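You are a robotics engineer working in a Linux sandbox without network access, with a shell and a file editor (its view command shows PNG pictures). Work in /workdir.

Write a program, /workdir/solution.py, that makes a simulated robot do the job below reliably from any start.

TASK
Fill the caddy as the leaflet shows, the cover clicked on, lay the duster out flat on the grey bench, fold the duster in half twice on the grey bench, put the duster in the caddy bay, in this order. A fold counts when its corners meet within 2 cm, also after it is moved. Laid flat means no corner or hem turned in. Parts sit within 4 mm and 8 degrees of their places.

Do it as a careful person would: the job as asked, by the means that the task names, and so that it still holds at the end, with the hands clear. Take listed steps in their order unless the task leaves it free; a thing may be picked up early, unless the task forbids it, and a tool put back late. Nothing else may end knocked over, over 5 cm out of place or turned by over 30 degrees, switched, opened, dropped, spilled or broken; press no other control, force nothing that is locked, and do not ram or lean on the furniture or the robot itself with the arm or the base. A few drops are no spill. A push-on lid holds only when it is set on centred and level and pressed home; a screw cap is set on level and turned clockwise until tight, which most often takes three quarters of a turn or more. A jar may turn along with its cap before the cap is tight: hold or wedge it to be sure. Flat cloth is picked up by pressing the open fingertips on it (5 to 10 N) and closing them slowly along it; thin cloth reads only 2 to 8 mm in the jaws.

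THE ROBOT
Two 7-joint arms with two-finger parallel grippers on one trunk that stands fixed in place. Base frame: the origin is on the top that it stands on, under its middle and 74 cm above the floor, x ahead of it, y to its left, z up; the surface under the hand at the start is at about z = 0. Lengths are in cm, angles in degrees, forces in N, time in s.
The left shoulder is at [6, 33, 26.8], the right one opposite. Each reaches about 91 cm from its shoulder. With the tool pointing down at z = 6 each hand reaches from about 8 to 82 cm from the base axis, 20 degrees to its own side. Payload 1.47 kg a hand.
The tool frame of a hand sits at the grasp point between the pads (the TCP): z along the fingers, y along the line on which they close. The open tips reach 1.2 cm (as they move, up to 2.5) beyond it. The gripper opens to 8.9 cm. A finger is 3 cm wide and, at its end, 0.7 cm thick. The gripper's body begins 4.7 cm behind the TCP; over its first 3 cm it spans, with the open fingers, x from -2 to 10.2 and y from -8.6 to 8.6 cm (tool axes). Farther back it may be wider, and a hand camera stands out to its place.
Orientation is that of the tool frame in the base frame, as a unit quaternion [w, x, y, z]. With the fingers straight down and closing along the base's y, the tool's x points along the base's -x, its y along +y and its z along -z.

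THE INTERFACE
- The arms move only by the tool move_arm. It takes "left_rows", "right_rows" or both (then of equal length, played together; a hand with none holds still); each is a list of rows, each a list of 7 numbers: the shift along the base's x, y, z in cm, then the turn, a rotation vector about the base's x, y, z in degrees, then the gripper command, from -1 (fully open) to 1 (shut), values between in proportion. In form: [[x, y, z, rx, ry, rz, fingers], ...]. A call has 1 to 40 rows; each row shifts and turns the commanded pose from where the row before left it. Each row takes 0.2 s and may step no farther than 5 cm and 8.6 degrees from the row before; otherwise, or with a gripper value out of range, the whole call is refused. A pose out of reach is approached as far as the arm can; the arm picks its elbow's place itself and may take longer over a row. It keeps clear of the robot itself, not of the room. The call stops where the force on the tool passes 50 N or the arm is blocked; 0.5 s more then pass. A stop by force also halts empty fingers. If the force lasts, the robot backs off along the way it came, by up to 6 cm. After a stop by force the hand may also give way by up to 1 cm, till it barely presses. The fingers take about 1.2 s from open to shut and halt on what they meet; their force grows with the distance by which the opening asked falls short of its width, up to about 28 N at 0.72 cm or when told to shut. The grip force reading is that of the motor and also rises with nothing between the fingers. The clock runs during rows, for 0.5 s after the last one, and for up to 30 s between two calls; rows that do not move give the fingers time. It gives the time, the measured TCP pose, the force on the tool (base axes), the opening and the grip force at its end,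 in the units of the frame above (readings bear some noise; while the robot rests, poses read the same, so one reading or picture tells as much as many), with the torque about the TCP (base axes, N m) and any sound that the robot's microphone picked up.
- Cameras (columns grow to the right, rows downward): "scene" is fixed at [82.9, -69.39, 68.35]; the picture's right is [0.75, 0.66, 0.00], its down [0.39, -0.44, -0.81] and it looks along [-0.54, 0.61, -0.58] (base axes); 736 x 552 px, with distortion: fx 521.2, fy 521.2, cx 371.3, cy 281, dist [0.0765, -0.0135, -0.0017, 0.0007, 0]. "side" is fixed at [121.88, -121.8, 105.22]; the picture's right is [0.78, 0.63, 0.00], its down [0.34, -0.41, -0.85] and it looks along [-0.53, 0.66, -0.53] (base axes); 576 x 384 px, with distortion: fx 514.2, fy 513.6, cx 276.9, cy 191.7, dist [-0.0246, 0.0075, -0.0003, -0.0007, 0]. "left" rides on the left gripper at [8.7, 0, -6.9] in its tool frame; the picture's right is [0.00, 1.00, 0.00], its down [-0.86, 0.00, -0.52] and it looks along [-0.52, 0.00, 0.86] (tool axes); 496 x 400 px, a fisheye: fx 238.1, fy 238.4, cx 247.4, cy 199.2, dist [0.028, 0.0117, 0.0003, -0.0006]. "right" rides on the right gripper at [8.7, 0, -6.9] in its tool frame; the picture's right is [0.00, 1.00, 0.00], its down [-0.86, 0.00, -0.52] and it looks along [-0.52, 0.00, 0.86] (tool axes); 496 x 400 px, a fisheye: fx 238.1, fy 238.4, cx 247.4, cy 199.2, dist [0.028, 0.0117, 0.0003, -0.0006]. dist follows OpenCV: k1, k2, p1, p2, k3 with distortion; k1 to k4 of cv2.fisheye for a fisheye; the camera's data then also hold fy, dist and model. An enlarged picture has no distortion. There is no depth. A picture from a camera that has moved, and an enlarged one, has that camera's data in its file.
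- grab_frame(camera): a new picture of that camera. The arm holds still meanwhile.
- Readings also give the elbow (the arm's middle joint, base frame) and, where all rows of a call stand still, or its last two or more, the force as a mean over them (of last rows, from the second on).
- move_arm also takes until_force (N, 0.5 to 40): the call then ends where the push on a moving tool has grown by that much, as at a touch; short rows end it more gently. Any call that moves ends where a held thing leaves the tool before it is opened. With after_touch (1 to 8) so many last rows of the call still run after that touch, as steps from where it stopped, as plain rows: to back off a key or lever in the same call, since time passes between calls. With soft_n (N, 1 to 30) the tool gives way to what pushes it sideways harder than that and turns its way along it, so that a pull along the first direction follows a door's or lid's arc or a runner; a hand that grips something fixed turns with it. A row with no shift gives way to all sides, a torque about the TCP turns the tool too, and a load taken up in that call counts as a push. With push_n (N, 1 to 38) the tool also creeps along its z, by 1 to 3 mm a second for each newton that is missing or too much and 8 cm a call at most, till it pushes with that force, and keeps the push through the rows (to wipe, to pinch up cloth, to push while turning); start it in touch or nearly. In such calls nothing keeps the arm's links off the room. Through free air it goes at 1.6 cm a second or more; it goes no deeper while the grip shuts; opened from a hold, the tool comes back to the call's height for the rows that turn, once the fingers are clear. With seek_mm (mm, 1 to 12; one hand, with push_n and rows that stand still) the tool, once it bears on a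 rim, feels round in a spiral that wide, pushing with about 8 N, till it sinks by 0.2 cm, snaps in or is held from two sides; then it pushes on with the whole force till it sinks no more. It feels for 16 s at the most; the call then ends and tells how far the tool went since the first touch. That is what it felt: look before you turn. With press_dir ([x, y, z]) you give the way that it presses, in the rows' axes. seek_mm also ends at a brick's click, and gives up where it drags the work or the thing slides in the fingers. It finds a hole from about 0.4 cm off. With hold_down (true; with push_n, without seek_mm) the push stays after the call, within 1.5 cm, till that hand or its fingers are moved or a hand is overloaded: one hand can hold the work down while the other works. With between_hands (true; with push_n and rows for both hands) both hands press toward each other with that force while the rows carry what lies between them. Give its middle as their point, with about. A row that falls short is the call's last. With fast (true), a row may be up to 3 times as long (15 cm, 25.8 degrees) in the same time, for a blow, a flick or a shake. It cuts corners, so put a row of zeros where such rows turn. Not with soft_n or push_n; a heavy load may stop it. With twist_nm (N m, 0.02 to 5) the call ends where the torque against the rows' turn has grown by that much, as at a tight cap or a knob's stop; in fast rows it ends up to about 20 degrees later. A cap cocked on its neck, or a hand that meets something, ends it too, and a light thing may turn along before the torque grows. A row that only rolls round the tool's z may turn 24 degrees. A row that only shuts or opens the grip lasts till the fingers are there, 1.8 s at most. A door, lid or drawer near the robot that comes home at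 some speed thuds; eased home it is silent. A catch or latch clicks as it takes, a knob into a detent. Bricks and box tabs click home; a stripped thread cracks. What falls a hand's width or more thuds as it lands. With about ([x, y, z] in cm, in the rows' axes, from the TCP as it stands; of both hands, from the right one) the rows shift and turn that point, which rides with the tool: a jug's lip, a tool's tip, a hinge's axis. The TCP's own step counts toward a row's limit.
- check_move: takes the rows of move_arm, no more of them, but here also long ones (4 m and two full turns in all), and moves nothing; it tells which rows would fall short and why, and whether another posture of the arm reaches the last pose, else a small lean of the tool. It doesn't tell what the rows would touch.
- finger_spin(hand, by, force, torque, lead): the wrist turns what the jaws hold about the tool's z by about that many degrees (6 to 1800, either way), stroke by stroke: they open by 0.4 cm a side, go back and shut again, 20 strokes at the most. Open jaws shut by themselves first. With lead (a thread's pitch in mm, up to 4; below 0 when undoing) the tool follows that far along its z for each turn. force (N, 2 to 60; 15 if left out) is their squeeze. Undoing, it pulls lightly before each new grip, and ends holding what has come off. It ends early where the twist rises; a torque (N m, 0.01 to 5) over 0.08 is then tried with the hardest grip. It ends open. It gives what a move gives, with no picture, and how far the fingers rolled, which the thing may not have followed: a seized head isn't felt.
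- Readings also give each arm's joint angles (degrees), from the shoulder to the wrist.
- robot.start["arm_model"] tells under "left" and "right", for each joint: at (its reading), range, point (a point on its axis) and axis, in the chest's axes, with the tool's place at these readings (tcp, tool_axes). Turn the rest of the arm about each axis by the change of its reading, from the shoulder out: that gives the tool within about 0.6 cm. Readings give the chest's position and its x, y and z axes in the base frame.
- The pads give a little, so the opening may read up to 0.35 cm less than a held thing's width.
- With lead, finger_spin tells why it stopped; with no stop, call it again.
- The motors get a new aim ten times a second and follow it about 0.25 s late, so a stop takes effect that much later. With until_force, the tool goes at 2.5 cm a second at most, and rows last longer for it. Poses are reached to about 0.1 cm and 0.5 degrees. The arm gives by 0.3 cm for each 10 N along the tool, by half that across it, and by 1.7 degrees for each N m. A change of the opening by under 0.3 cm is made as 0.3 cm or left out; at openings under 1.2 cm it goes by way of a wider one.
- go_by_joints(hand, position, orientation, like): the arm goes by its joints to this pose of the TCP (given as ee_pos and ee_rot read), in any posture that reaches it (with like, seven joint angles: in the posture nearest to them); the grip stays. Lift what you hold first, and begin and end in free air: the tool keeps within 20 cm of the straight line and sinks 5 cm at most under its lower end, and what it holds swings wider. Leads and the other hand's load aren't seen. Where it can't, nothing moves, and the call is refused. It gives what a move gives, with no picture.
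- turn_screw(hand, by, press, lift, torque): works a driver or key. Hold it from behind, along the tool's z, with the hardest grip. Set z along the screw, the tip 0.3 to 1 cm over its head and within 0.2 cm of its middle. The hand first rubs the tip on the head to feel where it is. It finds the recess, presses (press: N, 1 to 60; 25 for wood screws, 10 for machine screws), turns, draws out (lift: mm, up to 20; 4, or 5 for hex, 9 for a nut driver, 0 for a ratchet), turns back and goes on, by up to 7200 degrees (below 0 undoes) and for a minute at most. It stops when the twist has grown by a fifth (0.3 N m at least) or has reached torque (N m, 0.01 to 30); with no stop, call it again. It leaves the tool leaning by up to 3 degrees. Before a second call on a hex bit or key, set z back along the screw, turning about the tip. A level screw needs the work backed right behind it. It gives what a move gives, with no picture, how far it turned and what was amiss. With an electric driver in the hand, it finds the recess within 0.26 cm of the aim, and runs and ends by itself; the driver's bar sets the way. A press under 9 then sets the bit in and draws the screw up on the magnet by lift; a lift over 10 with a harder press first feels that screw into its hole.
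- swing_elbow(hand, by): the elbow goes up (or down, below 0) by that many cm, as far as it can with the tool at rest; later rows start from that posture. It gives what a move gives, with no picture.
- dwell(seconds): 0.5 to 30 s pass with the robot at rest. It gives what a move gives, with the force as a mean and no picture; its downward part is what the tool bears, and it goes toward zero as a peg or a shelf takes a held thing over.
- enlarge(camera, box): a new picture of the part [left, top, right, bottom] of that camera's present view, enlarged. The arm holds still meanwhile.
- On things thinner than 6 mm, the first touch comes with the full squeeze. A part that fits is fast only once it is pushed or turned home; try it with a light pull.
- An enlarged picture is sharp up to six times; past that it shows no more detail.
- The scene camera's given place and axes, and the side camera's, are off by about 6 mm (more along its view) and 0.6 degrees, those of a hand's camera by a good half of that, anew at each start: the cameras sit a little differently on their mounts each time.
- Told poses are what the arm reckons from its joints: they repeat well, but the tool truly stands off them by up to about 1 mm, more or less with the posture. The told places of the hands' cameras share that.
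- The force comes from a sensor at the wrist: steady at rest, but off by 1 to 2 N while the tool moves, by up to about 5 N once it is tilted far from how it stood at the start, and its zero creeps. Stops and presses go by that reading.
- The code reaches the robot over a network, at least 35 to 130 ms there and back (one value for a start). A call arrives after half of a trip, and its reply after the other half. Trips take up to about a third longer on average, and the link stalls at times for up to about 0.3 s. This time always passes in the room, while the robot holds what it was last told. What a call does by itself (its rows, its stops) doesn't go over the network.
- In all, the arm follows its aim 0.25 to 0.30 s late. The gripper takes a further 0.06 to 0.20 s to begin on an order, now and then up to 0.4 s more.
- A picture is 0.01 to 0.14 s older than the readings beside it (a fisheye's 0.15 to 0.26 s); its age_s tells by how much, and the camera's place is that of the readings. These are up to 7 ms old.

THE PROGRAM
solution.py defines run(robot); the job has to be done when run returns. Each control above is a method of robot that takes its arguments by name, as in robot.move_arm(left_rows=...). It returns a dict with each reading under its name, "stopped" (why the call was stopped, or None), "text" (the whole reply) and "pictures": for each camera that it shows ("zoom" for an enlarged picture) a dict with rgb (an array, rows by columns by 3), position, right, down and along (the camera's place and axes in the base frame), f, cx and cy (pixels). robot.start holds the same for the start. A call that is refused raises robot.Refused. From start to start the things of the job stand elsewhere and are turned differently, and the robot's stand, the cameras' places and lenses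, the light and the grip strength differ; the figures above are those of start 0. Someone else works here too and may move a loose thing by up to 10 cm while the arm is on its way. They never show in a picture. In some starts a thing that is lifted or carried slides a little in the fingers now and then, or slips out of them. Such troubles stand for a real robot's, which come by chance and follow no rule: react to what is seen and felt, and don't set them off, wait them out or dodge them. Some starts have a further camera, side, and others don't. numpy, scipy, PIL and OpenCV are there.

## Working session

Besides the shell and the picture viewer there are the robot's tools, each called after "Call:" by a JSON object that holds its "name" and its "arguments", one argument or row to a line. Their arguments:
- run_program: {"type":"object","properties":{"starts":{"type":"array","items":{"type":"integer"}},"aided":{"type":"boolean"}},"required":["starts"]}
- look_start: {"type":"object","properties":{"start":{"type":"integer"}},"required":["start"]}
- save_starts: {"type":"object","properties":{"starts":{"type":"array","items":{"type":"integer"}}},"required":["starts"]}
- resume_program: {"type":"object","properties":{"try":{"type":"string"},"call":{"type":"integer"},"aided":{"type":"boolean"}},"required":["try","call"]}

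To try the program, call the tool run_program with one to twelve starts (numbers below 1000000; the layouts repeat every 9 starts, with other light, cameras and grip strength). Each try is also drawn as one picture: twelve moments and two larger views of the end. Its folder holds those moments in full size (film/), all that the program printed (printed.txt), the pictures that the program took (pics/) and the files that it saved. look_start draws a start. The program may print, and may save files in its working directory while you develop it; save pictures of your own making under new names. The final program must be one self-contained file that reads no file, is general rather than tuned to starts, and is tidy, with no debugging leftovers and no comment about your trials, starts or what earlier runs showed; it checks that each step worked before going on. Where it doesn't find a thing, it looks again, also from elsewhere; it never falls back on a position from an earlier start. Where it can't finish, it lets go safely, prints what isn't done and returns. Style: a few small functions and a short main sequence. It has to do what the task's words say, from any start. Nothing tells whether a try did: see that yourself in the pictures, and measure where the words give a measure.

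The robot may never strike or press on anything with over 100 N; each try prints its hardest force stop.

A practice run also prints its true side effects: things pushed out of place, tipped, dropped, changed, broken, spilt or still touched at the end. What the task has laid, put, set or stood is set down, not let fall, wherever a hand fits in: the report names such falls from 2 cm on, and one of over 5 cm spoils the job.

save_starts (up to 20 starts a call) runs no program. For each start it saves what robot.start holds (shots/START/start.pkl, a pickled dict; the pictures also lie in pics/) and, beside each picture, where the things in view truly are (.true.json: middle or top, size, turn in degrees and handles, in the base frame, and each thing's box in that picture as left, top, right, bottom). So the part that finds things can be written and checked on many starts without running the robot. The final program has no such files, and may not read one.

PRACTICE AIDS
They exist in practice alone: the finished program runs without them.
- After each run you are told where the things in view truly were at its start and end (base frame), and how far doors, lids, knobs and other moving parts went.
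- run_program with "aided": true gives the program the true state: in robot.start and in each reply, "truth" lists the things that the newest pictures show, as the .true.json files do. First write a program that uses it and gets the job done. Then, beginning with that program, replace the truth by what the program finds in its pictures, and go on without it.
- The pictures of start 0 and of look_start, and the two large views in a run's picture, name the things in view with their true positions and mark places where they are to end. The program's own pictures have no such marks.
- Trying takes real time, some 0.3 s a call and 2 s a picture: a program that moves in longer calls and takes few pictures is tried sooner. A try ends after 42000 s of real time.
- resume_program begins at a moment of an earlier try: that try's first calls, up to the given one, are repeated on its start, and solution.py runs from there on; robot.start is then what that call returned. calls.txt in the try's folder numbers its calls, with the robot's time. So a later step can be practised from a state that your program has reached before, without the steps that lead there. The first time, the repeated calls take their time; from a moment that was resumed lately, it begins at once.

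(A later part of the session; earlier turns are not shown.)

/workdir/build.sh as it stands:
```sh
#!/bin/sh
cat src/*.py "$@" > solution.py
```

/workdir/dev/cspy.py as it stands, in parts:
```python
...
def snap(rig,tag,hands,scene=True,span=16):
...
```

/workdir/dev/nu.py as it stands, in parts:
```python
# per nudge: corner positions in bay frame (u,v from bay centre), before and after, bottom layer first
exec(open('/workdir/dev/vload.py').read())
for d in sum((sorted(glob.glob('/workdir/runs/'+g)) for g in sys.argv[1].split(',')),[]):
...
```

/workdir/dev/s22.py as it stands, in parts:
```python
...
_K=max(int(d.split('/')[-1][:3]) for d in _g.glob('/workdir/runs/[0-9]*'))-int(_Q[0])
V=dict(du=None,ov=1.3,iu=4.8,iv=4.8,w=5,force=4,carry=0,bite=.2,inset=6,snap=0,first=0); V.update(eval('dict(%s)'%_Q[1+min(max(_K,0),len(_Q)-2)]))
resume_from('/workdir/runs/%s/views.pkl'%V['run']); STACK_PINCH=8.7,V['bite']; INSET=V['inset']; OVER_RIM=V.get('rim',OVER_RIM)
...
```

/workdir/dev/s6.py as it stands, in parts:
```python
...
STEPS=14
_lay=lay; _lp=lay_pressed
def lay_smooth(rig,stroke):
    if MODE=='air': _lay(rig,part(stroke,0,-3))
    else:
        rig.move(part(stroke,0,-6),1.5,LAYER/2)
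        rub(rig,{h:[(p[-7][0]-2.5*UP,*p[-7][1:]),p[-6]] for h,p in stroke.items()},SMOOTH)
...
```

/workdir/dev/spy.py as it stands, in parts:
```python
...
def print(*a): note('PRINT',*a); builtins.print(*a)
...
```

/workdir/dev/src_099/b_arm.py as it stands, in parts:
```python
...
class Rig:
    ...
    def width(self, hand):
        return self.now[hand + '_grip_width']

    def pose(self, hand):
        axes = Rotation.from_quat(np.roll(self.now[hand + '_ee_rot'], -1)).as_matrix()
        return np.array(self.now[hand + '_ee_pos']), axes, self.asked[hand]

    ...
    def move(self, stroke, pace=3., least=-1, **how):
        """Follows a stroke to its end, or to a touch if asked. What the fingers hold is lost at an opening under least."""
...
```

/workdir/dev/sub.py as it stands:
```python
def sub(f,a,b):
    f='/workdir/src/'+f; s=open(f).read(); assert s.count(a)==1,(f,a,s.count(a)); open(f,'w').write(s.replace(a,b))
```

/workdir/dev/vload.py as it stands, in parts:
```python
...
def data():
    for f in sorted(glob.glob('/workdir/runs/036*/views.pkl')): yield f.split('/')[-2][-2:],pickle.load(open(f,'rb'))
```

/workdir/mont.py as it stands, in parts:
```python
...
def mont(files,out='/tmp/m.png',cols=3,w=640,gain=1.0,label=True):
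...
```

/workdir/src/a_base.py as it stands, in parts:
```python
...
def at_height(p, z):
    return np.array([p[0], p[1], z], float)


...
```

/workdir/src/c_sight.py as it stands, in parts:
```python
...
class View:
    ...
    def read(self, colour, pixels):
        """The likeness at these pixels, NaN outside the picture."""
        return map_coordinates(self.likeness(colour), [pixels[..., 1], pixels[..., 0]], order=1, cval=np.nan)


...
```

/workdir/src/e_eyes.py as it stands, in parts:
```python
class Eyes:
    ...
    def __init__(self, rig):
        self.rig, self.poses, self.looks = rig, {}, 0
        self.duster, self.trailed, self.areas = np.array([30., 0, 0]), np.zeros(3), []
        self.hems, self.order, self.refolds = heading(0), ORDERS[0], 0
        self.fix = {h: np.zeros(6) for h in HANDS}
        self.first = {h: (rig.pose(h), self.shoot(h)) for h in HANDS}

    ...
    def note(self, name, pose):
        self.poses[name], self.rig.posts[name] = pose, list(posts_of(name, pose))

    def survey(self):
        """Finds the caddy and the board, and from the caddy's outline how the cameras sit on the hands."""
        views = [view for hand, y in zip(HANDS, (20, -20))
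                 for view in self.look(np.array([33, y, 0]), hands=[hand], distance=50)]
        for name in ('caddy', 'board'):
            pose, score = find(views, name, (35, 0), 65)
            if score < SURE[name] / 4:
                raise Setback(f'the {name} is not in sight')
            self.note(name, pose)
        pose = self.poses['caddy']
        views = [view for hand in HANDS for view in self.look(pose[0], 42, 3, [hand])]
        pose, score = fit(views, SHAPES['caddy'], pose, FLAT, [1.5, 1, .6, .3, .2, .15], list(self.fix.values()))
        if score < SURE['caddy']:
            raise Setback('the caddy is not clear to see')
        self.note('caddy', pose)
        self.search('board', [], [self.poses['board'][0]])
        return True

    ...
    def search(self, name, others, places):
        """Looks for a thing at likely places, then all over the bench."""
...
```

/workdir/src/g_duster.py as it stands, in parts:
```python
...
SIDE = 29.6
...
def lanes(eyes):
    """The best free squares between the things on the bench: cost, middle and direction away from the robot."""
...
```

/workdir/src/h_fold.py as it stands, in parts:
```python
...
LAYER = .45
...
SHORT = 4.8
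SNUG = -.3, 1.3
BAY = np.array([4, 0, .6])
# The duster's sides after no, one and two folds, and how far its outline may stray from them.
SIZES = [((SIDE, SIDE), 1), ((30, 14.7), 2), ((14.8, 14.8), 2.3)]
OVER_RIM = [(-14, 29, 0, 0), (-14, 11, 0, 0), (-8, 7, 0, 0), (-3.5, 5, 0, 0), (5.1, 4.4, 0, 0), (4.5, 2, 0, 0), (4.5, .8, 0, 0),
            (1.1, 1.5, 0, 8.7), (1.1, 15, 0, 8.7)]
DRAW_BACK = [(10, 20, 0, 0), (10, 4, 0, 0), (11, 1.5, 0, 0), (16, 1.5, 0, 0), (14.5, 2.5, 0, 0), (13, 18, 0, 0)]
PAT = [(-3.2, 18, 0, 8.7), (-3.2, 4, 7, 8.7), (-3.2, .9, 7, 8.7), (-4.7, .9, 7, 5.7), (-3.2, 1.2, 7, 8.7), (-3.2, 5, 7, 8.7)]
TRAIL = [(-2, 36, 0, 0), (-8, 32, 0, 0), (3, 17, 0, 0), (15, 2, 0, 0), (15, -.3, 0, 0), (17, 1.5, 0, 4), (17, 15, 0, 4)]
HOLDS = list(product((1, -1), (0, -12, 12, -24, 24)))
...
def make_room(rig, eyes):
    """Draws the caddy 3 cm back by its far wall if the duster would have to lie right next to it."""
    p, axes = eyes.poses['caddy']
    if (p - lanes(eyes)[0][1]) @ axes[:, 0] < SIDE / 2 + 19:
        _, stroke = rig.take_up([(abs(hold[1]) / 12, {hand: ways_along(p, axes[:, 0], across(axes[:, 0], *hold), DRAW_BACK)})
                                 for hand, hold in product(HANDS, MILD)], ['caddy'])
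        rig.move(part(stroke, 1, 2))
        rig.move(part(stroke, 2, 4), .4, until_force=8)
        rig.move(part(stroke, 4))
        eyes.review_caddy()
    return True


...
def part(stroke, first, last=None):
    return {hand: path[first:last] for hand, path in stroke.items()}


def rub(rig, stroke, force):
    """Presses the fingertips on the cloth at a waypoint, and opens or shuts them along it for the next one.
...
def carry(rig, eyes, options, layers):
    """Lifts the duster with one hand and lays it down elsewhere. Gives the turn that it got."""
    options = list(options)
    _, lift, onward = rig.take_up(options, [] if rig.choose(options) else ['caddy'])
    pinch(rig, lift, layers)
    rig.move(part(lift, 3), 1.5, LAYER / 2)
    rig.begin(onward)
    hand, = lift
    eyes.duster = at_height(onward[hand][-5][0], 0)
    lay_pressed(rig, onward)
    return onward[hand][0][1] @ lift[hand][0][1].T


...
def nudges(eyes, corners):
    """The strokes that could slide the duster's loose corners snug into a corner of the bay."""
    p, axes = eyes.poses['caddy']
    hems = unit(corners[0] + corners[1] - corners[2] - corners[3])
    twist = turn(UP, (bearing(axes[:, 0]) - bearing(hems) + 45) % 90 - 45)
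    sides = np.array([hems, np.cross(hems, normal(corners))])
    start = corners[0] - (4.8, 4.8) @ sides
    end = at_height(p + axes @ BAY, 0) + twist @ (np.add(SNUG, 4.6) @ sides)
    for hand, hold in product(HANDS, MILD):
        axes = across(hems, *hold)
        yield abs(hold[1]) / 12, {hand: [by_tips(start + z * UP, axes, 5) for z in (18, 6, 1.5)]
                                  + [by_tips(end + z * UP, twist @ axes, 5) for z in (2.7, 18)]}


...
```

Call:
{"name": "resume_program", "arguments": {
  "try": "100_start247",
  "call": 431,
  "aided": true
}}

```text
start 247: the program ran to its end; ended at 978 s after 10 calls; force stops 0; side effects: none; picture: runs/102_start247/film.png
truly, at the start (base frame, cm): pump bottle middle [30.5, -35.4, 6.6], turned 86.0 degrees; slim black marker middle [31.3, -23.5, 6.9], turned 86.0 degrees; slim orange marker middle [30.9, -28.9, 6.9], turned 86.0 degrees; red eraser middle [41.1, -27.1, 2.5], turned 86.0 degrees; pump cover middle [40.4, -37.1, 2.6], turned 86.0 degrees; duster middle [27.4, 2.8, 2.0], its own corners [[36.1, 7.5, 0.3], [35.7, -2.5, 0.4], [17.6, -3.1, 0.3], [26.1, 14.9, 0.6]], 29% lying open; grey bench top [12.6, -2.0, 0.0], turned -90.0 degrees; caddy bay top [37.6, 39.0, 0.6], turned 90.0 degrees; small parts board middle [35.8, -30.8, 1.9], turned 86.0 degrees; cleaning caddy middle [37.6, 35.0, 2.0], turned 90.0 degrees
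truly, at the end (base frame, cm): pump bottle middle [30.7, 25.1, 6.3], turned 100.0 degrees; slim black marker middle [36.2, 22.8, 6.2], turned 85.0 degrees; slim orange marker middle [36.3, 27.1, 6.2], turned 74.0 degrees; red eraser middle [43.1, 25.0, 2.2], turned -1.0 degrees; pump cover middle [30.7, 25.1, 10.8], turned 87.0 degrees; duster middle [40.0, 36.5, 1.9], its own corners [[46.1, 29.5, 3.1], [45.8, 30.9, 0.9], [46.4, 29.8, 0.9], [46.9, 30.0, 1.2]], 24% lying open; grey bench top [12.6, -2.0, 0.0], turned -90.0 degrees; caddy bay top [37.6, 39.1, 0.6], turned 90.0 degrees; cleaning caddy middle [37.5, 35.1, 2.0], turned 90.0 degrees; board eraser middle [68.0, 64.6, 25.9], turned 0.0 degrees
run='100_start247',du=None,iu=3.2,iv=4.8,w=2.5
NU at 7.4,8.8   1.0, 0.7|  0.8, 1.2|  1.4, 0.4| MAX 1.4 [0.9 0.9 1.2 3.1] top 3.9
```

Call:
{"name": "resume_program", "arguments": {
  "try": "100_start247",
  "call": 431,
  "aided": true
}}

```text
start 247: the program ran to its end; ended at 979 s after 10 calls; force stops 0; side effects: none; picture: runs/103_start247/film.png
truly, at the start (base frame, cm): pump bottle middle [30.5, -35.4, 6.6], turned 86.0 degrees; slim black marker middle [31.3, -23.5, 6.9], turned 86.0 degrees; slim orange marker middle [30.9, -28.9, 6.9], turned 86.0 degrees; red eraser middle [41.1, -27.1, 2.5], turned 86.0 degrees; pump cover middle [40.4, -37.1, 2.6], turned 86.0 degrees; duster middle [27.4, 2.8, 2.0], its own corners [[36.1, 7.5, 0.3], [35.7, -2.5, 0.4], [17.6, -3.1, 0.3], [26.1, 14.9, 0.6]], 29% lying open; grey bench top [12.6, -2.0, 0.0], turned -90.0 degrees; caddy bay top [37.6, 39.0, 0.6], turned 90.0 degrees; small parts board middle [35.8, -30.8, 1.9], turned 86.0 degrees; cleaning caddy middle [37.6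, 35.0, 2.0], turned 90.0 degrees
truly, at the end (base frame, cm): pump bottle middle [30.7, 25.1, 6.3], turned 100.0 degrees; slim black marker middle [36.2, 22.8, 6.2], turned 85.0 degrees; slim orange marker middle [36.3, 27.1, 6.2], turned 74.0 degrees; red eraser middle [43.1, 25.0, 2.2], turned -1.0 degrees; pump cover middle [30.7, 25.1, 10.8], turned 87.0 degrees; duster middle [39.8, 36.5, 1.8], its own corners [[45.9, 29.5, 2.8], [45.2, 30.5, 0.9], [46.2, 29.7, 0.9], [46.9, 30.2, 0.9]], 25% lying open; grey bench top [12.6, -2.0, 0.0], turned -90.0 degrees; caddy bay top [37.6, 39.1, 0.6], turned 90.0 degrees; cleaning caddy middle [37.5, 35.1, 2.0], turned 90.0 degrees; board eraser middle [68.0, 64.6, 25.9], turned 0.0 degrees
run='100_start247',du=None,iu=2.3,iv=6,w=6,first=1
NU at 7.8,8.3   0.7, 1.1|  0.1, 1.7|  0.9, 0.8| MAX 1.7 [0.9 0.9 0.9 2.8] top 3.7
```

```bash
cd /workdir; cat > q.txt <<'EOF'
104
run='100_start255',du=None,iu=3.2,iv=4.8,w=2.5
run='100_start255',du=None,iu=2.8,iv=4.8,w=1.5
run='100_start255',du=None,iu=3.2,iv=4,w=2.5
EOF
```

```text
(no output)
```

Call:
{"name": "resume_program", "arguments": {
  "try": "100_start255",
  "call": 654,
  "aided": true
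}}

```text
start 255: the program ran to its end; ended at 1588 s after 10 calls; force stops 0; side effects: none; picture: runs/104_start255/film.png
truly, at the start (base frame, cm): pump bottle middle [8.9, -11.6, 6.6], turned 19.0 degrees; slim black marker middle [20.2, -7.6, 6.9], turned 19.0 degrees; slim orange marker middle [15.0, -9.4, 6.9], turned 19.0 degrees; red eraser middle [20.7, -18.1, 2.5], turned 19.0 degrees; pump cover middle [11.2, -21.4, 2.6], turned 19.0 degrees; duster middle [28.4, 10.9, 2.0], its own corners [[37.9, 8.1, 0.3], [30.5, 1.3, 0.4], [17.4, 13.6, 0.3], [36.1, 20.4, 0.6]], 29% lying open; grey bench top [14.6, 18.0, 0.0], turned -135.0 degrees; caddy bay top [61.2, 29.3, 0.6], turned 45.0 degrees; cleaning caddy middle [58.4, 26.5, 2.0], turned 45.0 degrees; small parts board middle [15.2, -14.7, 1.9], turned 19.0 degrees
truly, at the end (base frame, cm): pump bottle middle [49.3, 26.8, 6.3], turned 28.0 degrees; slim black marker middle [51.7, 21.3, 6.2], turned -43.0 degrees; slim orange marker middle [54.7, 24.3, 6.2], turned 17.0 degrees; red eraser middle [58.1, 18.1, 2.2], turned -45.0 degrees; pump cover middle [49.3, 26.8, 10.8], turned 8.0 degrees; duster middle [67.3, 32.0, 1.9], its own corners [[76.2, 31.2, 2.3], [75.2, 34.0, 0.9], [76.7, 32.4, 0.9], [77.1, 32.1, 1.4]], 25% lying open; grey bench top [14.6, 18.0, 0.0], turned -135.0 degrees; caddy bay top [64.0, 32.0, 0.6], turned 45.0 degrees; cleaning caddy middle [61.2, 29.1, 2.0], turned 45.0 degrees; board eraser middle [100.8, 25.9, 25.9], turned -45.0 degrees
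run='100_start255',du=None,iu=3.2,iv=4.8,w=2.5
NU at 6.1,9.5   2.2, 0.0|  2.7, 0.1|  2.7,-1.2| MAX 3.0 [0.9 0.9 1.4 2.3] top 3.9
```

```bash
cd /workdir && cat > q.txt <<'EOF'
105
run='100_start255',du=0,iu=3.6,iv=4.8,w=2
run='100_start255',du=None,iu=3.6,iv=3.5,w=2
EOF
```

```text
(no output)
```

Call:
{"name": "resume_program", "arguments": {
  "try": "100_start255",
  "call": 654,
  "aided": true
}}

```text
start 255: the program ran to its end; ended at 1588 s after 10 calls; force stops 0; side effects: none; picture: runs/105_start255/film.png
truly, at the start (base frame, cm): pump bottle middle [8.9, -11.6, 6.6], turned 19.0 degrees; slim black marker middle [20.2, -7.6, 6.9], turned 19.0 degrees; slim orange marker middle [15.0, -9.4, 6.9], turned 19.0 degrees; red eraser middle [20.7, -18.1, 2.5], turned 19.0 degrees; pump cover middle [11.2, -21.4, 2.6], turned 19.0 degrees; duster middle [28.4, 10.9, 2.0], its own corners [[37.9, 8.1, 0.3], [30.5, 1.3, 0.4], [17.4, 13.6, 0.3], [36.1, 20.4, 0.6]], 29% lying open; grey bench top [14.6, 18.0, 0.0], turned -135.0 degrees; caddy bay top [61.2, 29.3, 0.6], turned 45.0 degrees; cleaning caddy middle [58.4, 26.5, 2.0], turned 45.0 degrees; small parts board middle [15.2, -14.7, 1.9], turned 19.0 degrees
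truly, at the end (base frame, cm): pump bottle middle [49.3, 26.8, 6.3], turned 28.0 degrees; slim black marker middle [51.7, 21.3, 6.2], turned -43.0 degrees; slim orange marker middle [54.7, 24.3, 6.2], turned 17.0 degrees; red eraser middle [58.1, 18.1, 2.2], turned -45.0 degrees; pump cover middle [49.3, 26.8, 10.8], turned 8.0 degrees; duster middle [65.9, 33.4, 1.9], its own corners [[74.7, 32.7, 2.4], [73.7, 35.5, 0.9], [75.3, 33.9, 0.9], [75.6, 33.6, 1.4]], 26% lying open; grey bench top [14.6, 18.0, 0.0], turned -135.0 degrees; caddy bay top [64.0, 32.0, 0.6], turned 45.0 degrees; cleaning caddy middle [61.2, 29.1, 2.0], turned 45.0 degrees; board eraser middle [100.8, 25.9, 25.9], turned -45.0 degrees
run='100_start255',du=0,iu=3.6,iv=4.8,w=2
NU at 4.0,9.4   2.3, 0.1|  2.7, 0.1|  2.7,-1.2| MAX 3.0 [0.9 0.9 1.4 2.4] top 3.9
```

Call:
{"name": "resume_program", "arguments": {
  "try": "100_start255",
  "call": 654,
  "aided": true
}}

```text
start 255: the program ran to its end; ended at 1589 s after 10 calls; force stops 0; side effects: none; picture: runs/106_start255/film.png
truly, at the start (base frame, cm): pump bottle middle [8.9, -11.6, 6.6], turned 19.0 degrees; slim black marker middle [20.2, -7.6, 6.9], turned 19.0 degrees; slim orange marker middle [15.0, -9.4, 6.9], turned 19.0 degrees; red eraser middle [20.7, -18.1, 2.5], turned 19.0 degrees; pump cover middle [11.2, -21.4, 2.6], turned 19.0 degrees; duster middle [28.4, 10.9, 2.0], its own corners [[37.9, 8.1, 0.3], [30.5, 1.3, 0.4], [17.4, 13.6, 0.3], [36.1, 20.4, 0.6]], 29% lying open; grey bench top [14.6, 18.0, 0.0], turned -135.0 degrees; caddy bay top [61.2, 29.3, 0.6], turned 45.0 degrees; cleaning caddy middle [58.4, 26.5, 2.0], turned 45.0 degrees; small parts board middle [15.2,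 -14.7, 1.9], turned 19.0 degrees
truly, at the end (base frame, cm): pump bottle middle [49.3, 26.8, 6.3], turned 28.0 degrees; slim black marker middle [51.7, 21.3, 6.2], turned -43.0 degrees; slim orange marker middle [54.7, 24.3, 6.2], turned 17.0 degrees; red eraser middle [58.1, 18.1, 2.2], turned -45.0 degrees; pump cover middle [49.3, 26.8, 10.8], turned 8.0 degrees; duster middle [67.3, 32.1, 1.9], its own corners [[76.1, 31.0, 2.3], [75.2, 34.0, 0.9], [76.7, 32.4, 0.9], [76.9, 32.3, 1.4]], 25% lying open; grey bench top [14.6, 18.0, 0.0], turned -135.0 degrees; caddy bay top [64.0, 32.0, 0.6], turned 45.0 degrees; cleaning caddy middle [61.2, 29.1, 2.0], turned 45.0 degrees; board eraser middle [100.8, 25.9, 25.9], turned -45.0 degrees
run='100_start255',du=None,iu=3.6,iv=3.5,w=2
NU at 6.1,9.5   2.2, 0.0|  2.4, 0.1|  2.8,-1.4| MAX 3.1 [0.9 0.9 1.4 2.3] top 3.9
```

```bash
cd /workdir && cat > q.txt <<'EOF'
107
run='100_start255',du=.5,iu=6,iv=4.8,w=8.7
run='100_start247',du=.5,iu=6,iv=4.8,w=8.7
EOF
```

```text
(no output)
```

Call:
{"name": "resume_program", "arguments": {
  "try": "100_start255",
  "call": 654,
  "aided": true
}}

```text
start 255: the program ran to its end; ended at 1586 s after 9 calls; force stops 0; side effects: none; picture: runs/107_start255/film.png
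truly, at the start (base frame, cm): pump bottle middle [8.9, -11.6, 6.6], turned 19.0 degrees; slim black marker middle [20.2, -7.6, 6.9], turned 19.0 degrees; slim orange marker middle [15.0, -9.4, 6.9], turned 19.0 degrees; red eraser middle [20.7, -18.1, 2.5], turned 19.0 degrees; pump cover middle [11.2, -21.4, 2.6], turned 19.0 degrees; duster middle [28.4, 10.9, 2.0], its own corners [[37.9, 8.1, 0.3], [30.5, 1.3, 0.4], [17.4, 13.6, 0.3], [36.1, 20.4, 0.6]], 29% lying open; grey bench top [14.6, 18.0, 0.0], turned -135.0 degrees; caddy bay top [61.2, 29.3, 0.6], turned 45.0 degrees; cleaning caddy middle [58.4, 26.5, 2.0], turned 45.0 degrees; small parts board middle [15.2, -14.7, 1.9], turned 19.0 degrees
truly, at the end (base frame, cm): pump bottle middle [49.3, 26.8, 6.3], turned 28.0 degrees; slim black marker middle [51.7, 21.3, 6.2], turned -43.0 degrees; slim orange marker middle [54.7, 24.3, 6.2], turned 17.0 degrees; red eraser middle [58.1, 18.1, 2.2], turned -45.0 degrees; pump cover middle [49.3, 26.8, 10.8], turned 8.0 degrees; duster middle [66.2, 33.2, 2.0], its own corners [[74.9, 32.5, 2.5], [74.2, 34.5, 0.9], [75.3, 33.9, 0.9], [75.9, 33.4, 1.3]], 25% lying open; grey bench top [14.6, 18.0, 0.0], turned -135.0 degrees; caddy bay top [64.0, 32.0, 0.6], turned 45.0 degrees; cleaning caddy middle [61.2, 29.1, 2.0], turned 45.0 degrees; board eraser middle [100.8, 25.9, 25.9], turned -45.0 degrees
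run='100_start255',du=.5,iu=6,iv=4.8,w=8.7
NU at 5.1,9.1   1.2, 0.4|  2.0, 0.5|  1.9,-0.8| MAX 2.1 [0.9 0.9 1.3 2.5] top 4.1
```

Call:
{"name": "resume_program", "arguments": {
  "try": "100_start247",
  "call": 431,
  "aided": true
}}

```text
start 247: the program ran to its end; ended at 975 s after 9 calls; force stops 0; side effects: none; picture: runs/108_start247/film.png
truly, at the start (base frame, cm): pump bottle middle [30.5, -35.4, 6.6], turned 86.0 degrees; slim black marker middle [31.3, -23.5, 6.9], turned 86.0 degrees; slim orange marker middle [30.9, -28.9, 6.9], turned 86.0 degrees; red eraser middle [41.1, -27.1, 2.5], turned 86.0 degrees; pump cover middle [40.4, -37.1, 2.6], turned 86.0 degrees; duster middle [27.4, 2.8, 2.0], its own corners [[36.1, 7.5, 0.3], [35.7, -2.5, 0.4], [17.6, -3.1, 0.3], [26.1, 14.9, 0.6]], 29% lying open; grey bench top [12.6, -2.0, 0.0], turned -90.0 degrees; caddy bay top [37.6, 39.0, 0.6], turned 90.0 degrees; small parts board middle [35.8, -30.8, 1.9], turned 86.0 degrees; cleaning caddy middle [37.6, 35.0, 2.0], turned 90.0 degrees
truly, at the end (base frame, cm): pump bottle middle [30.7, 25.1, 6.3], turned 100.0 degrees; slim black marker middle [36.2, 22.8, 6.2], turned 85.0 degrees; slim orange marker middle [36.3, 27.1, 6.2], turned 74.0 degrees; red eraser middle [43.1, 25.0, 2.2], turned -1.0 degrees; pump cover middle [30.7, 25.1, 10.8], turned 87.0 degrees; duster middle [40.0, 38.2, 2.0], its own corners [[45.9, 31.2, 3.1], [45.9, 32.9, 0.9], [46.4, 31.5, 0.9], [46.9, 31.5, 1.2]], 25% lying open; grey bench top [12.6, -2.0, 0.0], turned -90.0 degrees; caddy bay top [37.6, 39.1, 0.6], turned 90.0 degrees; cleaning caddy middle [37.5, 35.1, 2.0], turned 90.0 degrees; board eraser middle [68.0, 64.6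, 25.9], turned 0.0 degrees
run='100_start247',du=.5,iu=6,iv=4.8,w=8.7
NU at 5.4,8.7   1.3, 0.6|  1.3, 1.1|  1.7, 0.2| MAX 1.7 [0.9 0.9 1.2 3.1] top 4.2
```

```bash
cd /workdir; cat >> dev/s22.py <<'EOF'
def lay_pressed(rig, stroke, force=7):
    h,=stroke; S=lambda t:V['snap'] and snap(rig,t,[h],scene=False,span=18)
    S('hang'); rig.move(part(stroke, 0, -4), 1.5, LAYER / 2); S('over'); rig.move(part(stroke, -4, -3), 1.5, LAYER / 2); S('low')
    rub(rig, part(stroke, -3), V.get('rf',7)); S('open')
    rig.move(part(stroke, -1))
_p2=pinch
def pinch(rig,stroke,n):
    _p2(rig,stroke,n); h,=stroke; print('w',rig.width(h)); V['snap'] and snap(rig,'pinch',[h],scene=False,span=18)
EOF
cat > q.txt <<'EOF'
109
run='100_start255',du=.5,iu=6,iv=4.8,w=8.7,carry=1,snap=1
EOF
./build.sh dev/spy.py dev/cspy.py dev/s22.py; cat dev/sn.sh dev/sv.py
```

```text
#!/bin/bash
cd /workdir; d=$(ls -d runs/* | tail -1); grep -vE "fit|find" $d/log.txt | cut -c1-150; python3 mont.py $(ls $d/pics/*zoom*.png | tail -n ${1:-8}) -w ${2:-330} -c ${3:-8}
# montage of snaps: sv.py RUNGLOB TAGPREFIX CAMS [cols] [w] [slice]
import sys,glob,pickle,cv2,numpy as np
sys.path.insert(0,'/workdir'); from mont import mont
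a=sys.argv; ims=[]; cols=int(a[4]) if len(a)>4 else 8; w=int(a[5]) if len(a)>5 else 200
for d in sum((sorted(glob.glob('/workdir/runs/'+g)) for g in a[1].split(',')),[]):
    try: S=pickle.load(open(d+'/snaps.pkl','rb'))
    except Exception: continue
    for cam in a[3]:
        import re
        L=[s for s in S if re.match(a[2],s[0]) and s[2][0]==cam]
        if len(a)>6: L=eval('L[%s]'%a[6]) if ':' in a[6] else [L[int(k)] for k in a[6].split(',') if int(k)<len(L)]
        for tag,n,c,j in L:
            im=cv2.imdecode(j,1); im=np.clip(im*(225/np.percentile(im,98)),0,255).astype(np.uint8); im=cv2.resize(im,(w,w),interpolation=cv2.INTER_AREA)
            cv2.putText(im,'%s %s %s%d'%(d.split('start')[1],tag,cam,n),(2,12),0,.4,(0,255,0),1); ims.append(im)
mont(ims,cols=cols,w=w)
```

Call:
{"name": "resume_program", "arguments": {
  "try": "100_start255",
  "call": 636,
  "aided": true
}}

```text
start 255: the program ran to its end; ended at 1597 s after 41 calls; force stops 0; side effects: none; picture: runs/109_start255/film.png
truly, at the start (base frame, cm): pump bottle middle [8.9, -11.6, 6.6], turned 19.0 degrees; slim black marker middle [20.2, -7.6, 6.9], turned 19.0 degrees; slim orange marker middle [15.0, -9.4, 6.9], turned 19.0 degrees; red eraser middle [20.7, -18.1, 2.5], turned 19.0 degrees; pump cover middle [11.2, -21.4, 2.6], turned 19.0 degrees; duster middle [28.4, 10.9, 2.0], its own corners [[37.9, 8.1, 0.3], [30.5, 1.3, 0.4], [17.4, 13.6, 0.3], [36.1, 20.4, 0.6]], 29% lying open; grey bench top [14.6, 18.0, 0.0], turned -135.0 degrees; caddy bay top [61.2, 29.3, 0.6], turned 45.0 degrees; cleaning caddy middle [58.4, 26.5, 2.0], turned 45.0 degrees; small parts board middle [15.2, -14.7, 1.9], turned 19.0 degrees
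truly, at the end (base frame, cm): pump bottle middle [49.3, 26.8, 6.3], turned 28.0 degrees; slim black marker middle [51.7, 21.3, 6.2], turned -43.0 degrees; slim orange marker middle [54.7, 24.3, 6.2], turned 17.0 degrees; red eraser middle [58.1, 18.1, 2.2], turned -45.0 degrees; pump cover middle [49.3, 26.8, 10.8], turned 8.0 degrees; duster middle [66.1, 33.1, 1.8], its own corners [[75.3, 31.7, 2.8], [75.5, 33.7, 0.9], [76.0, 33.1, 1.3], [76.2, 33.0, 1.9]], 27% lying open; grey bench top [14.6, 18.0, 0.0], turned -135.0 degrees; caddy bay top [64.0, 32.0, 0.6], turned 45.0 degrees; cleaning caddy middle [61.2, 29.1, 2.0], turned 45.0 degrees; board eraser middle [100.8, 25.9, 25.9], turned -45.0 degrees
run='100_start255',du=.5,iu=6,iv=4.8,w=8.7,carry=1,snap=1
w 2.04
CA at 6.1,6.0   0.7, 0.0|  1.0, 0.5|  1.3,-1.6| MAX 2.1 [0.9 1.4 1.9 2.7] top 3.3
NU at 6.6,9.5   0.8,-0.0|  1.0, 0.0|  1.3,-1.5| MAX 2.0 [0.9 1.3 1.9 2.8] top 3.3
```

```bash
cd /workdir && python3 dev/sv.py '109*' . l 5 360; grep -E "SNAP|move_arm" runs/109_start255/log.txt | cut -c1-170; sed -n '362,374p' runs/100_start255/log.txt | grep -v chose | cut -c1-170
```

```text
[1529 #6]   move_arm {'until_force': 3} l [31.02  0.45  2.83] F[-0.2  0.6  2.3] w8.71 stopped in row 10 (left hand): the force on the tool changed
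[1532 #7]   move_arm {'push_n': 10, 'press_dir': [0, 0, -1]} l [34.15 -2.34  3.84] F[-1.9  2.3 10.4] w2.04 
[1538 #8] SNAP pinch [34.2 -2.4  1.4] [[30.5,-3.2,1.3],[29.9,-5.2,0.8],[29.7,-4.7,1.0],[29.0,-4.3,1.4]]
[1548 #13] SNAP hang [54.3 42.1 29.7] [[58.0,42.9,29.6],[58.7,44.9,28.5],[58.7,44.0,29.2],[59.7,43.6,29.5]]
[1557 #19] SNAP over [67.9 28.7  5. ] [[71.6,29.5,4.9],[72.3,31.5,3.8],[72.3,30.6,4.5],[73.3,30.3,4.8]]
[1558 #21] SNAP low [67.5 29.   2.8] [[71.1,29.8,2.7],[72.0,31.7,1.7],[71.9,30.9,2.3],[72.8,30.5,2.6]]
[1558 #22]   move_arm {'until_force': 3} l [67.49 29.06  5.03] F[0.6 0.2 1.7] w1.96 stopped in row 2 (left hand): the force on the tool changed 
[1559 #23]   move_arm {'push_n': 7, 'press_dir': [0, 0, -1]} l [65.43 31.28  2.74] F[-0.7  0.4  5. ] w8.76 
[1570 #24] SNAP open [65.4 31.3  0.3] [[71.6,30.5,2.1],[71.7,32.0,0.9],[72.1,31.5,1.2],[72.8,31.4,1.6]]
[1589 #38]   move_arm {'until_force': 3} l [66.42 32.55  3.59] F[ 0.2 -0.1  2.9] w8.64 stopped in row 10 (left hand): the force on the tool changed
[1592 #39]   move_arm {'push_n': 4, 'press_dir': [0, 0, -1]} l [69.36 34.78  3.56] F[-0.7 -0.6  3.3] w8.64 
[1528 #640]   move_arm {'until_force': 3} l [31.08  0.47  2.82] F[-0.1  0.5  2.4] w8.71 stopped in row 9 (left hand): the force on the tool changed 
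[1531 #641]   move_arm {'push_n': 10, 'press_dir': [0, 0, -1]} l [34.1  -2.33  3.79] F[-2.4  2.4 10.8] w2.04 
[1557 #652]   move_arm {'until_force': 3} l [67.61 29.1   5.28] F[0.1 0.1 1.8] w1.92 stopped in row 2 (left hand): the force on the tool changed 
[1558 #653]   move_arm {'push_n': 7, 'press_dir': [0, 0, -1]} l [65.36 31.3   2.78] F[-0.8  0.5  4.9] w8.68 
[1571 #654] DID carry
```

View /tmp/m.png

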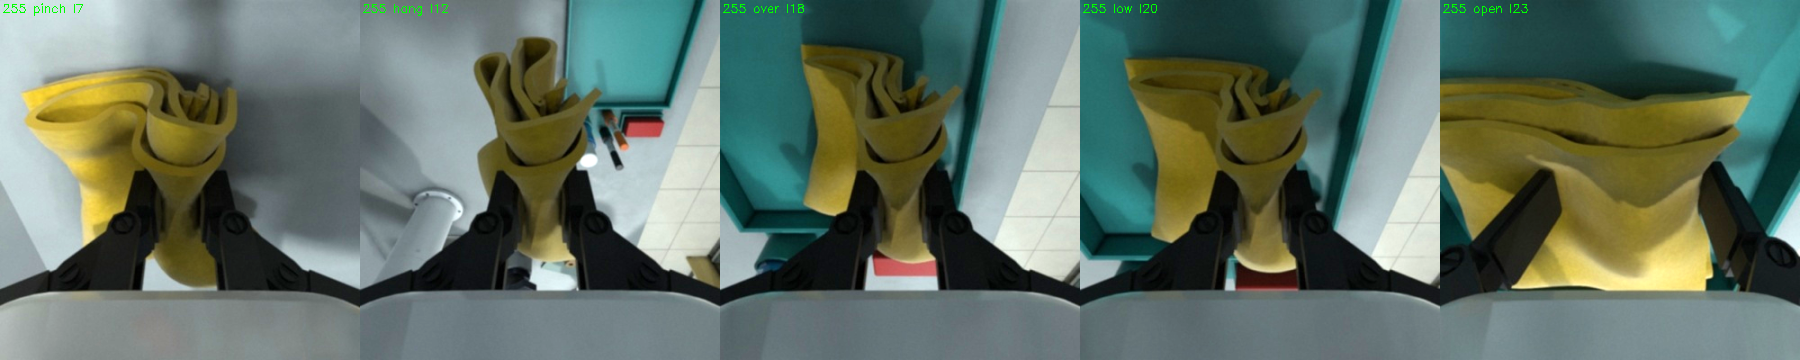

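```bash
cd /workdir && python3 - <<'EOF'
s=open('dev/s22.py').read()
s=s[:s.index('def lay_pressed')]+'''_lp=lay_pressed
def lay_pressed(rig, stroke, force=7):
    if 'rim' not in V: return _lp(rig,stroke)
    h,=stroke; _lp(rig,part(stroke,0,-2)); V['snap'] and snap(rig,'roll',[h],scene=False,span=20); rig.move(part(stroke,-2,-1),.4); V['snap'] and snap(rig,'drag',[h],scene=False,span=20); rig.move(part(stroke,-1))
'''
s=s.replace("V=dict(du=None","def R(f=6,d=2,z=2.8,r=-15): return OVER_RIM[:4]+[(f+.6,4.4,0,0),(f,2,0,0),(f,.8,0,0),(f-3,1.5,0,8.7),(f-3.1,z,r,8.7),(f-3.1-d,z,r,8.7),(f-3.1-d,15,0,8.7)]\nV=dict(du=None")
open('dev/s22.py','w').write(s)
EOF
cat > q.txt <<'EOF'
110
run='100_start255',du=.5,iu=6,iv=4.8,w=8.7,carry=1,snap=1,rim=R()
run='100_start255',carry=1,rim=R(6.5,2.5)
EOF
./build.sh dev/spy.py dev/cspy.py dev/s22.py
```

```text
(no output)
```

Call:
{"name": "resume_program", "arguments": {
  "try": "100_start255",
  "call": 636,
  "aided": true
}}

```text
start 255: the program ran to its end; ended at 1594 s after 40 calls; force stops 0; side effects: none; picture: runs/110_start255/film.png
truly, at the start (base frame, cm): pump bottle middle [8.9, -11.6, 6.6], turned 19.0 degrees; slim black marker middle [20.2, -7.6, 6.9], turned 19.0 degrees; slim orange marker middle [15.0, -9.4, 6.9], turned 19.0 degrees; red eraser middle [20.7, -18.1, 2.5], turned 19.0 degrees; pump cover middle [11.2, -21.4, 2.6], turned 19.0 degrees; duster middle [28.4, 10.9, 2.0], its own corners [[37.9, 8.1, 0.3], [30.5, 1.3, 0.4], [17.4, 13.6, 0.3], [36.1, 20.4, 0.6]], 29% lying open; grey bench top [14.6, 18.0, 0.0], turned -135.0 degrees; caddy bay top [61.2, 29.3, 0.6], turned 45.0 degrees; cleaning caddy middle [58.4, 26.5, 2.0], turned 45.0 degrees; small parts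 board middle [15.2, -14.7, 1.9], turned 19.0 degrees
truly, at the end (base frame, cm): pump bottle middle [49.3, 26.8, 6.3], turned 28.0 degrees; slim black marker middle [51.7, 21.3, 6.2], turned -43.0 degrees; slim orange marker middle [54.7, 24.3, 6.2], turned 17.0 degrees; red eraser middle [58.1, 18.1, 2.2], turned -45.0 degrees; pump cover middle [49.3, 26.8, 10.8], turned 8.0 degrees; duster middle [65.4, 33.9, 1.8], its own corners [[74.3, 33.6, 3.6], [74.8, 34.3, 0.9], [75.2, 34.0, 1.4], [75.1, 34.1, 2.0]], 26% lying open; grey bench top [14.6, 18.0, 0.0], turned -135.0 degrees; caddy bay top [64.0, 32.0, 0.6], turned 45.0 degrees; cleaning caddy middle [61.2, 29.1, 2.0], turned 45.0 degrees; board eraser middle [100.8, 25.9, 25.9], turned -45.0 degrees
run='100_start255',du=.5,iu=6,iv=4.8,w=8.7,carry=1,snap=1,rim=R()
CA at 5.4,5.8   0.5, 0.4|  0.2, 1.0| -0.1,-0.7| MAX 1.7 [0.9 1.4 1.9 3. ] top 3.4
NU at 5.6,9.4   0.5, 0.1|  0.4, 0.1|  0.2,-0.8| MAX 1.0 [0.9 1.4 2.  3.6] top 3.6
```

Call:
{"name": "resume_program", "arguments": {
  "try": "100_start255",
  "call": 636,
  "aided": true
}}

```text
start 255: the program ran to its end; ended at 1595 s after 38 calls; force stops 0; side effects: none; picture: runs/111_start255/film.png
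truly, at the start (base frame, cm): pump bottle middle [8.9, -11.6, 6.6], turned 19.0 degrees; slim black marker middle [20.2, -7.6, 6.9], turned 19.0 degrees; slim orange marker middle [15.0, -9.4, 6.9], turned 19.0 degrees; red eraser middle [20.7, -18.1, 2.5], turned 19.0 degrees; pump cover middle [11.2, -21.4, 2.6], turned 19.0 degrees; duster middle [28.4, 10.9, 2.0], its own corners [[37.9, 8.1, 0.3], [30.5, 1.3, 0.4], [17.4, 13.6, 0.3], [36.1, 20.4, 0.6]], 29% lying open; grey bench top [14.6, 18.0, 0.0], turned -135.0 degrees; caddy bay top [61.2, 29.3, 0.6], turned 45.0 degrees; cleaning caddy middle [58.4, 26.5, 2.0], turned 45.0 degrees; small parts board middle [15.2, -14.7, 1.9], turned 19.0 degrees
truly, at the end (base frame, cm): pump bottle middle [49.3, 26.8, 6.3], turned 28.0 degrees; slim black marker middle [51.7, 21.3, 6.2], turned -43.0 degrees; slim orange marker middle [54.7, 24.3, 6.2], turned 17.0 degrees; red eraser middle [58.1, 18.1, 2.2], turned -45.0 degrees; pump cover middle [49.3, 26.8, 10.8], turned 8.0 degrees; duster middle [67.1, 32.4, 1.8], its own corners [[76.0, 31.8, 3.0], [76.3, 32.9, 0.9], [76.7, 32.5, 1.5], [76.4, 33.3, 2.9]], 25% lying open; grey bench top [14.6, 18.0, 0.0], turned -135.0 degrees; caddy bay top [64.0, 32.0, 0.6], turned 45.0 degrees; cleaning caddy middle [61.2, 29.1, 2.0], turned 45.0 degrees; board eraser middle [100.8, 25.9, 25.9], turned -45.0 degrees
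run='100_start255',carry=1,rim=R(6.5,2.5)
CA at 5.2,6.0   0.6, 0.2|  0.4, 0.7|  0.1,-1.2| MAX 1.9 [0.9 1.4 1.9 2.7] top 3.5
NU at 7.7,9.5   0.6, 0.0| -0.2, 0.3|  0.6,-1.0| MAX 1.6 [0.9 1.5 2.9 3. ] top 3.4
```

```bash
cd /workdir && python3 dev/sv.py '110*' . l 2 450
```

```text
(no output)
```

View /tmp/m.png

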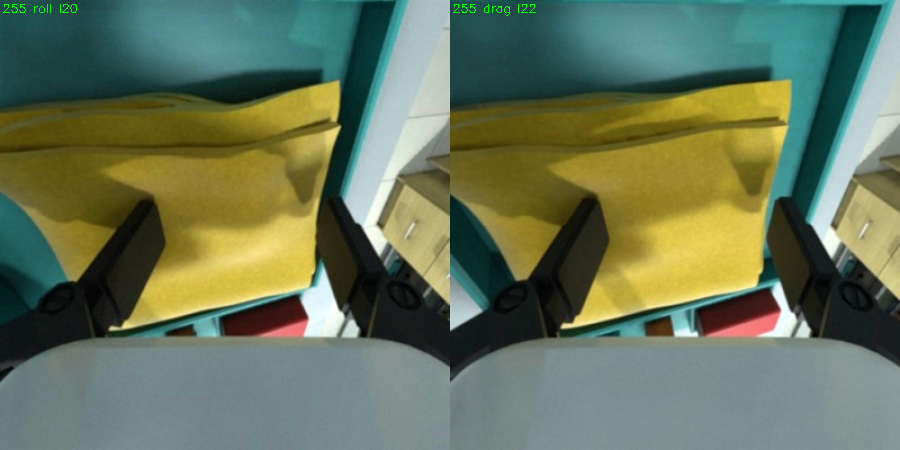

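```bash
cd /workdir; cat > q.txt <<'EOF'
112
run='100_start247',iu=6,iv=4.8,w=8.7,carry=1,rim=R(6.3,2)
run='100_start247',du=1,iu=4.8,iv=4.8,w=5,ov=1.1,carry=1,rim=R(6.3,2)
EOF
```

```text
(no output)
```

Call:
{"name": "resume_program", "arguments": {
  "try": "100_start247",
  "call": 412,
  "aided": true
}}

```text
start 247: the program ran to its end; ended at 1006 s after 45 calls; force stops 0; side effects: none; picture: runs/112_start247/film.png
truly, at the start (base frame, cm): pump bottle middle [30.5, -35.4, 6.6], turned 86.0 degrees; slim black marker middle [31.3, -23.5, 6.9], turned 86.0 degrees; slim orange marker middle [30.9, -28.9, 6.9], turned 86.0 degrees; red eraser middle [41.1, -27.1, 2.5], turned 86.0 degrees; pump cover middle [40.4, -37.1, 2.6], turned 86.0 degrees; duster middle [27.4, 2.8, 2.0], its own corners [[36.1, 7.5, 0.3], [35.7, -2.5, 0.4], [17.6, -3.1, 0.3], [26.1, 14.9, 0.6]], 29% lying open; grey bench top [12.6, -2.0, 0.0], turned -90.0 degrees; caddy bay top [37.6, 39.0, 0.6], turned 90.0 degrees; small parts board middle [35.8, -30.8, 1.9], turned 86.0 degrees; cleaning caddy middle [37.6, 35.0, 2.0], turned 90.0 degrees
truly, at the end (base frame, cm): pump bottle middle [30.7, 25.1, 6.3], turned 100.0 degrees; slim black marker middle [36.2, 22.8, 6.2], turned 85.0 degrees; slim orange marker middle [36.3, 27.1, 6.2], turned 74.0 degrees; red eraser middle [43.1, 25.0, 2.2], turned -1.0 degrees; pump cover middle [30.7, 25.1, 10.8], turned 87.0 degrees; duster middle [39.9, 37.4, 1.8], its own corners [[45.8, 30.6, 3.0], [45.8, 30.5, 0.9], [46.3, 30.2, 1.4], [46.9, 31.0, 1.1]], 25% lying open; grey bench top [12.6, -2.0, 0.0], turned -90.0 degrees; caddy bay top [37.6, 39.1, 0.6], turned 90.0 degrees; cleaning caddy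 middle [37.5, 35.1, 2.0], turned 90.0 degrees; board eraser middle [68.0, 64.6, 25.9], turned 0.0 degrees
run='100_start247',iu=6,iv=4.8,w=8.7,carry=1,rim=R(6.3,2)
CA at 5.9,5.7   0.4, 0.5| -0.3, 2.0| -0.3,-0.0| MAX 2.0 [0.9 1.5 1.6 2.7] top 3.6
NU at 7.8,8.9   0.3, 0.5| -0.6, 1.0| -0.1,-0.0| MAX 1.2 [0.9 1.4 1.1 3. ] top 3.5
```

Call:
{"name": "resume_program", "arguments": {
  "try": "100_start247",
  "call": 412,
  "aided": true
}}

```text
start 247: the program ran to its end; ended at 1011 s after 45 calls; force stops 0; side effects: none; picture: runs/113_start247/film.png
truly, at the start (base frame, cm): pump bottle middle [30.5, -35.4, 6.6], turned 86.0 degrees; slim black marker middle [31.3, -23.5, 6.9], turned 86.0 degrees; slim orange marker middle [30.9, -28.9, 6.9], turned 86.0 degrees; red eraser middle [41.1, -27.1, 2.5], turned 86.0 degrees; pump cover middle [40.4, -37.1, 2.6], turned 86.0 degrees; duster middle [27.4, 2.8, 2.0], its own corners [[36.1, 7.5, 0.3], [35.7, -2.5, 0.4], [17.6, -3.1, 0.3], [26.1, 14.9, 0.6]], 29% lying open; grey bench top [12.6, -2.0, 0.0], turned -90.0 degrees; caddy bay top [37.6, 39.0, 0.6], turned 90.0 degrees; small parts board middle [35.8, -30.8, 1.9], turned 86.0 degrees; cleaning caddy middle [37.6, 35.0, 2.0], turned 90.0 degrees
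truly, at the end (base frame, cm): pump bottle middle [30.7, 25.1, 6.3], turned 100.0 degrees; slim black marker middle [36.2, 22.8, 6.2], turned 85.0 degrees; slim orange marker middle [36.3, 27.1, 6.2], turned 74.0 degrees; red eraser middle [43.1, 25.0, 2.2], turned -1.0 degrees; pump cover middle [30.7, 25.1, 10.8], turned 87.0 degrees; duster middle [39.6, 38.7, 1.8], its own corners [[45.6, 31.9, 3.0], [45.7, 31.9, 0.9], [46.2, 31.4, 1.4], [46.9, 32.1, 1.3]], 26% lying open; grey bench top [12.6, -2.0, 0.0], turned -90.0 degrees; caddy bay top [37.6, 39.1, 0.6], turned 90.0 degrees; cleaning caddy middle [37.5, 35.1, 2.0], turned 90.0 degrees; board eraser middle [68.0, 64.6, 25.9], turned 0.0 degrees
run='100_start247',du=1,iu=4.8,iv=4.8,w=5,ov=1.1,carry=1,rim=R(6.3,2)
CA at 5.7,5.3   0.4, 0.6|  0.0, 2.0|  0.0, 0.0| MAX 2.0 [0.9 1.5 1.6 2.7] top 3.6
NU at 6.4,8.6   0.5, 0.5| -0.3, 1.2|  0.0,-0.1| MAX 1.3 [0.9 1.4 1.3 3. ] top 3.6
```

```bash
cd /workdir && python3 - <<'EOF'
exec(open('dev/sub.py').read())
f='h_fold.py'
sub(f,"SNUG = -.3, 1.3\n","")
sub(f,"""(-3.5, 5, 0, 0), (5.1, 4.4, 0, 0), (4.5, 2, 0, 0), (4.5, .8, 0, 0),
            (1.1, 1.5, 0, 8.7), (1.1, 15, 0, 8.7)]""","""(-3.5, 5, 0, 0), (6.9, 4.4, 0, 0), (6.3, 2, 0, 0), (6.3, .8, 0, 0),
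            (3.3, 1.5, 0, 8.7), (3.2, 2.8, -15, 8.7), (1.2, 2.8, -15, 8.7), (1.2, 15, 0, 8.7)]""")
sub(f,"(17, 1.5, 0, 4), (17, 15, 0, 4)]","(17, 1.5, 0, 4), (17, 4, 0, 4), (18, 4, 0, 4),\n         (18, 15, 0, 4)]")
sub(f,"""    eyes.duster = at_height(onward[hand][-5][0], 0)
    lay_pressed(rig, onward)
""","""    eyes.duster = at_height(onward[hand][-7][0], 0)
    lay_pressed(rig, part(onward, 0, -2))
    rig.move(part(onward, -2, -1), .4)
    rig.move(part(onward, -1))
""")
sub(f,"(4.8, 4.8) @ sides","(6, 4.8) @ sides")
sub(f,"(np.add(SNUG, 4.6) @ sides)","((1.6, 5.75) @ sides)")
sub(f,"axes, 5) for z in (18, 6, 1.5)]","axes, 8.7) for z in (18, 6, 1.5)]")
sub(f,"twist @ axes, 5) for z in (2.7, 18)]","twist @ axes, 8.7) for z in (2.7, 18)]")
sub(f,"""    \"\"\"Draws the caddy 3 cm back by its far wall if the duster would have to lie right next to it.\"\"\"
    p, axes = eyes.poses['caddy']
    if (p - lanes(eyes)[0][1]) @ axes[:, 0] < SIDE / 2 + 19:
""","""    \"\"\"Draws the caddy by its far wall to 2.5 cm from where it stood, if the duster would have to lie right next to it.\"\"\"
    p, axes = eyes.home, eyes.poses['caddy'][1]
    if (p - lanes(eyes)[0][1]) @ axes[:, 0] < SIDE / 2 + 19 and np.linalg.norm(eyes.poses['caddy'][0] - p) < 2:
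""")
sub(f,"(11, 1.5, 0, 0), (16, 1.5, 0, 0), (14.5, 2.5, 0, 0), (13, 18, 0, 0)]","(10, 1.5, 0, 0), (15.4, 1.5, 0, 0), (14, 2.5, 0, 0), (13, 18, 0, 0)]")
sub('e_eyes.py',"""        self.note('caddy', pose)
        self.search('board'""","""        self.note('caddy', pose)
        self.home = pose[0]
        self.search('board'""")
sub('e_eyes.py',"self.rig, self.poses, self.looks = rig, {}, 0","self.rig, self.poses, self.home, self.looks = rig, {}, None, 0")
EOF
for s in 253 254 255 262 263 264; do grep -A6 "'until_force': 8" runs/100_start$s/log.txt | grep -E "fit|until" | tail -2 | cut -c1-120; done
cat > dev/lg3.py <<'EOF'
exec(open('/workdir/dev/vload.py').read())
ims=[]
for d in sum((sorted(glob.glob('/workdir/runs/'+g)) for g in sys.argv[1].split(',')),[]):
  for v in pickle.load(open(d+'/views.pkl','rb')):
    if 'ledge' in v:
      im=v['pic']['rgb'][...,::-1]; im=np.clip(im*(225/np.percentile(im,98)),0,255).astype(np.uint8)[100:400,100:400].copy(); cv2.putText(im,'%s %.2f'%(d[-3:],v['ledge'][0]),(5,25),0,.7,(0,255,0),2); ims.append(im)
mont(ims,cols=6,w=300)
EOF
python3 dev/lg3.py '100_start247,100_start251'
```

```text
[448 #225]   move_arm {'until_force': 8} l [37.78 50.75  3.94] F[ 0.  -0.4 -0.3] w0.0 
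[461 #232] fit 2 ['caddy'] [0.14 3.87 0.  ] 0.56
[689 #350]   move_arm {'until_force': 8} l [69.03 38.95  3.87] F[-0.6 -0.4 -0.6] w0.0 
[707 #357] fit 2 ['caddy'] [ 2.73  2.53 -0.  ] 0.69
[357 #182]   move_arm {'until_force': 8} l [69.91 37.84  3.94] F[-1.5 -0.9  0.4] w0.0 
[369 #189] fit 2 ['caddy'] [ 2.77  2.71 -0.  ] 0.48
[383 #202]   move_arm {'until_force': 8} l [37.75 50.41  3.91] F[ 0.3 -0.9 -0.2] w0.0 
[402 #212] fit 2 ['caddy'] [-0.03  3.72 -0.  ] 0.65
[357 #176]   move_arm {'until_force': 8} l [69.63 38.87  3.94] F[-0.6 -1.1  0.6] w0.0 
[369 #183] fit 2 ['caddy'] [ 2.62  2.76 -0.  ] 0.50
[368 #183]   move_arm {'until_force': 8} l [69.97 37.61  3.92] F[-1.4 -1.2  0.6] w0.0 
[381 #190] fit 2 ['caddy'] [ 2.64  2.64 -0.  ] 0.57
```

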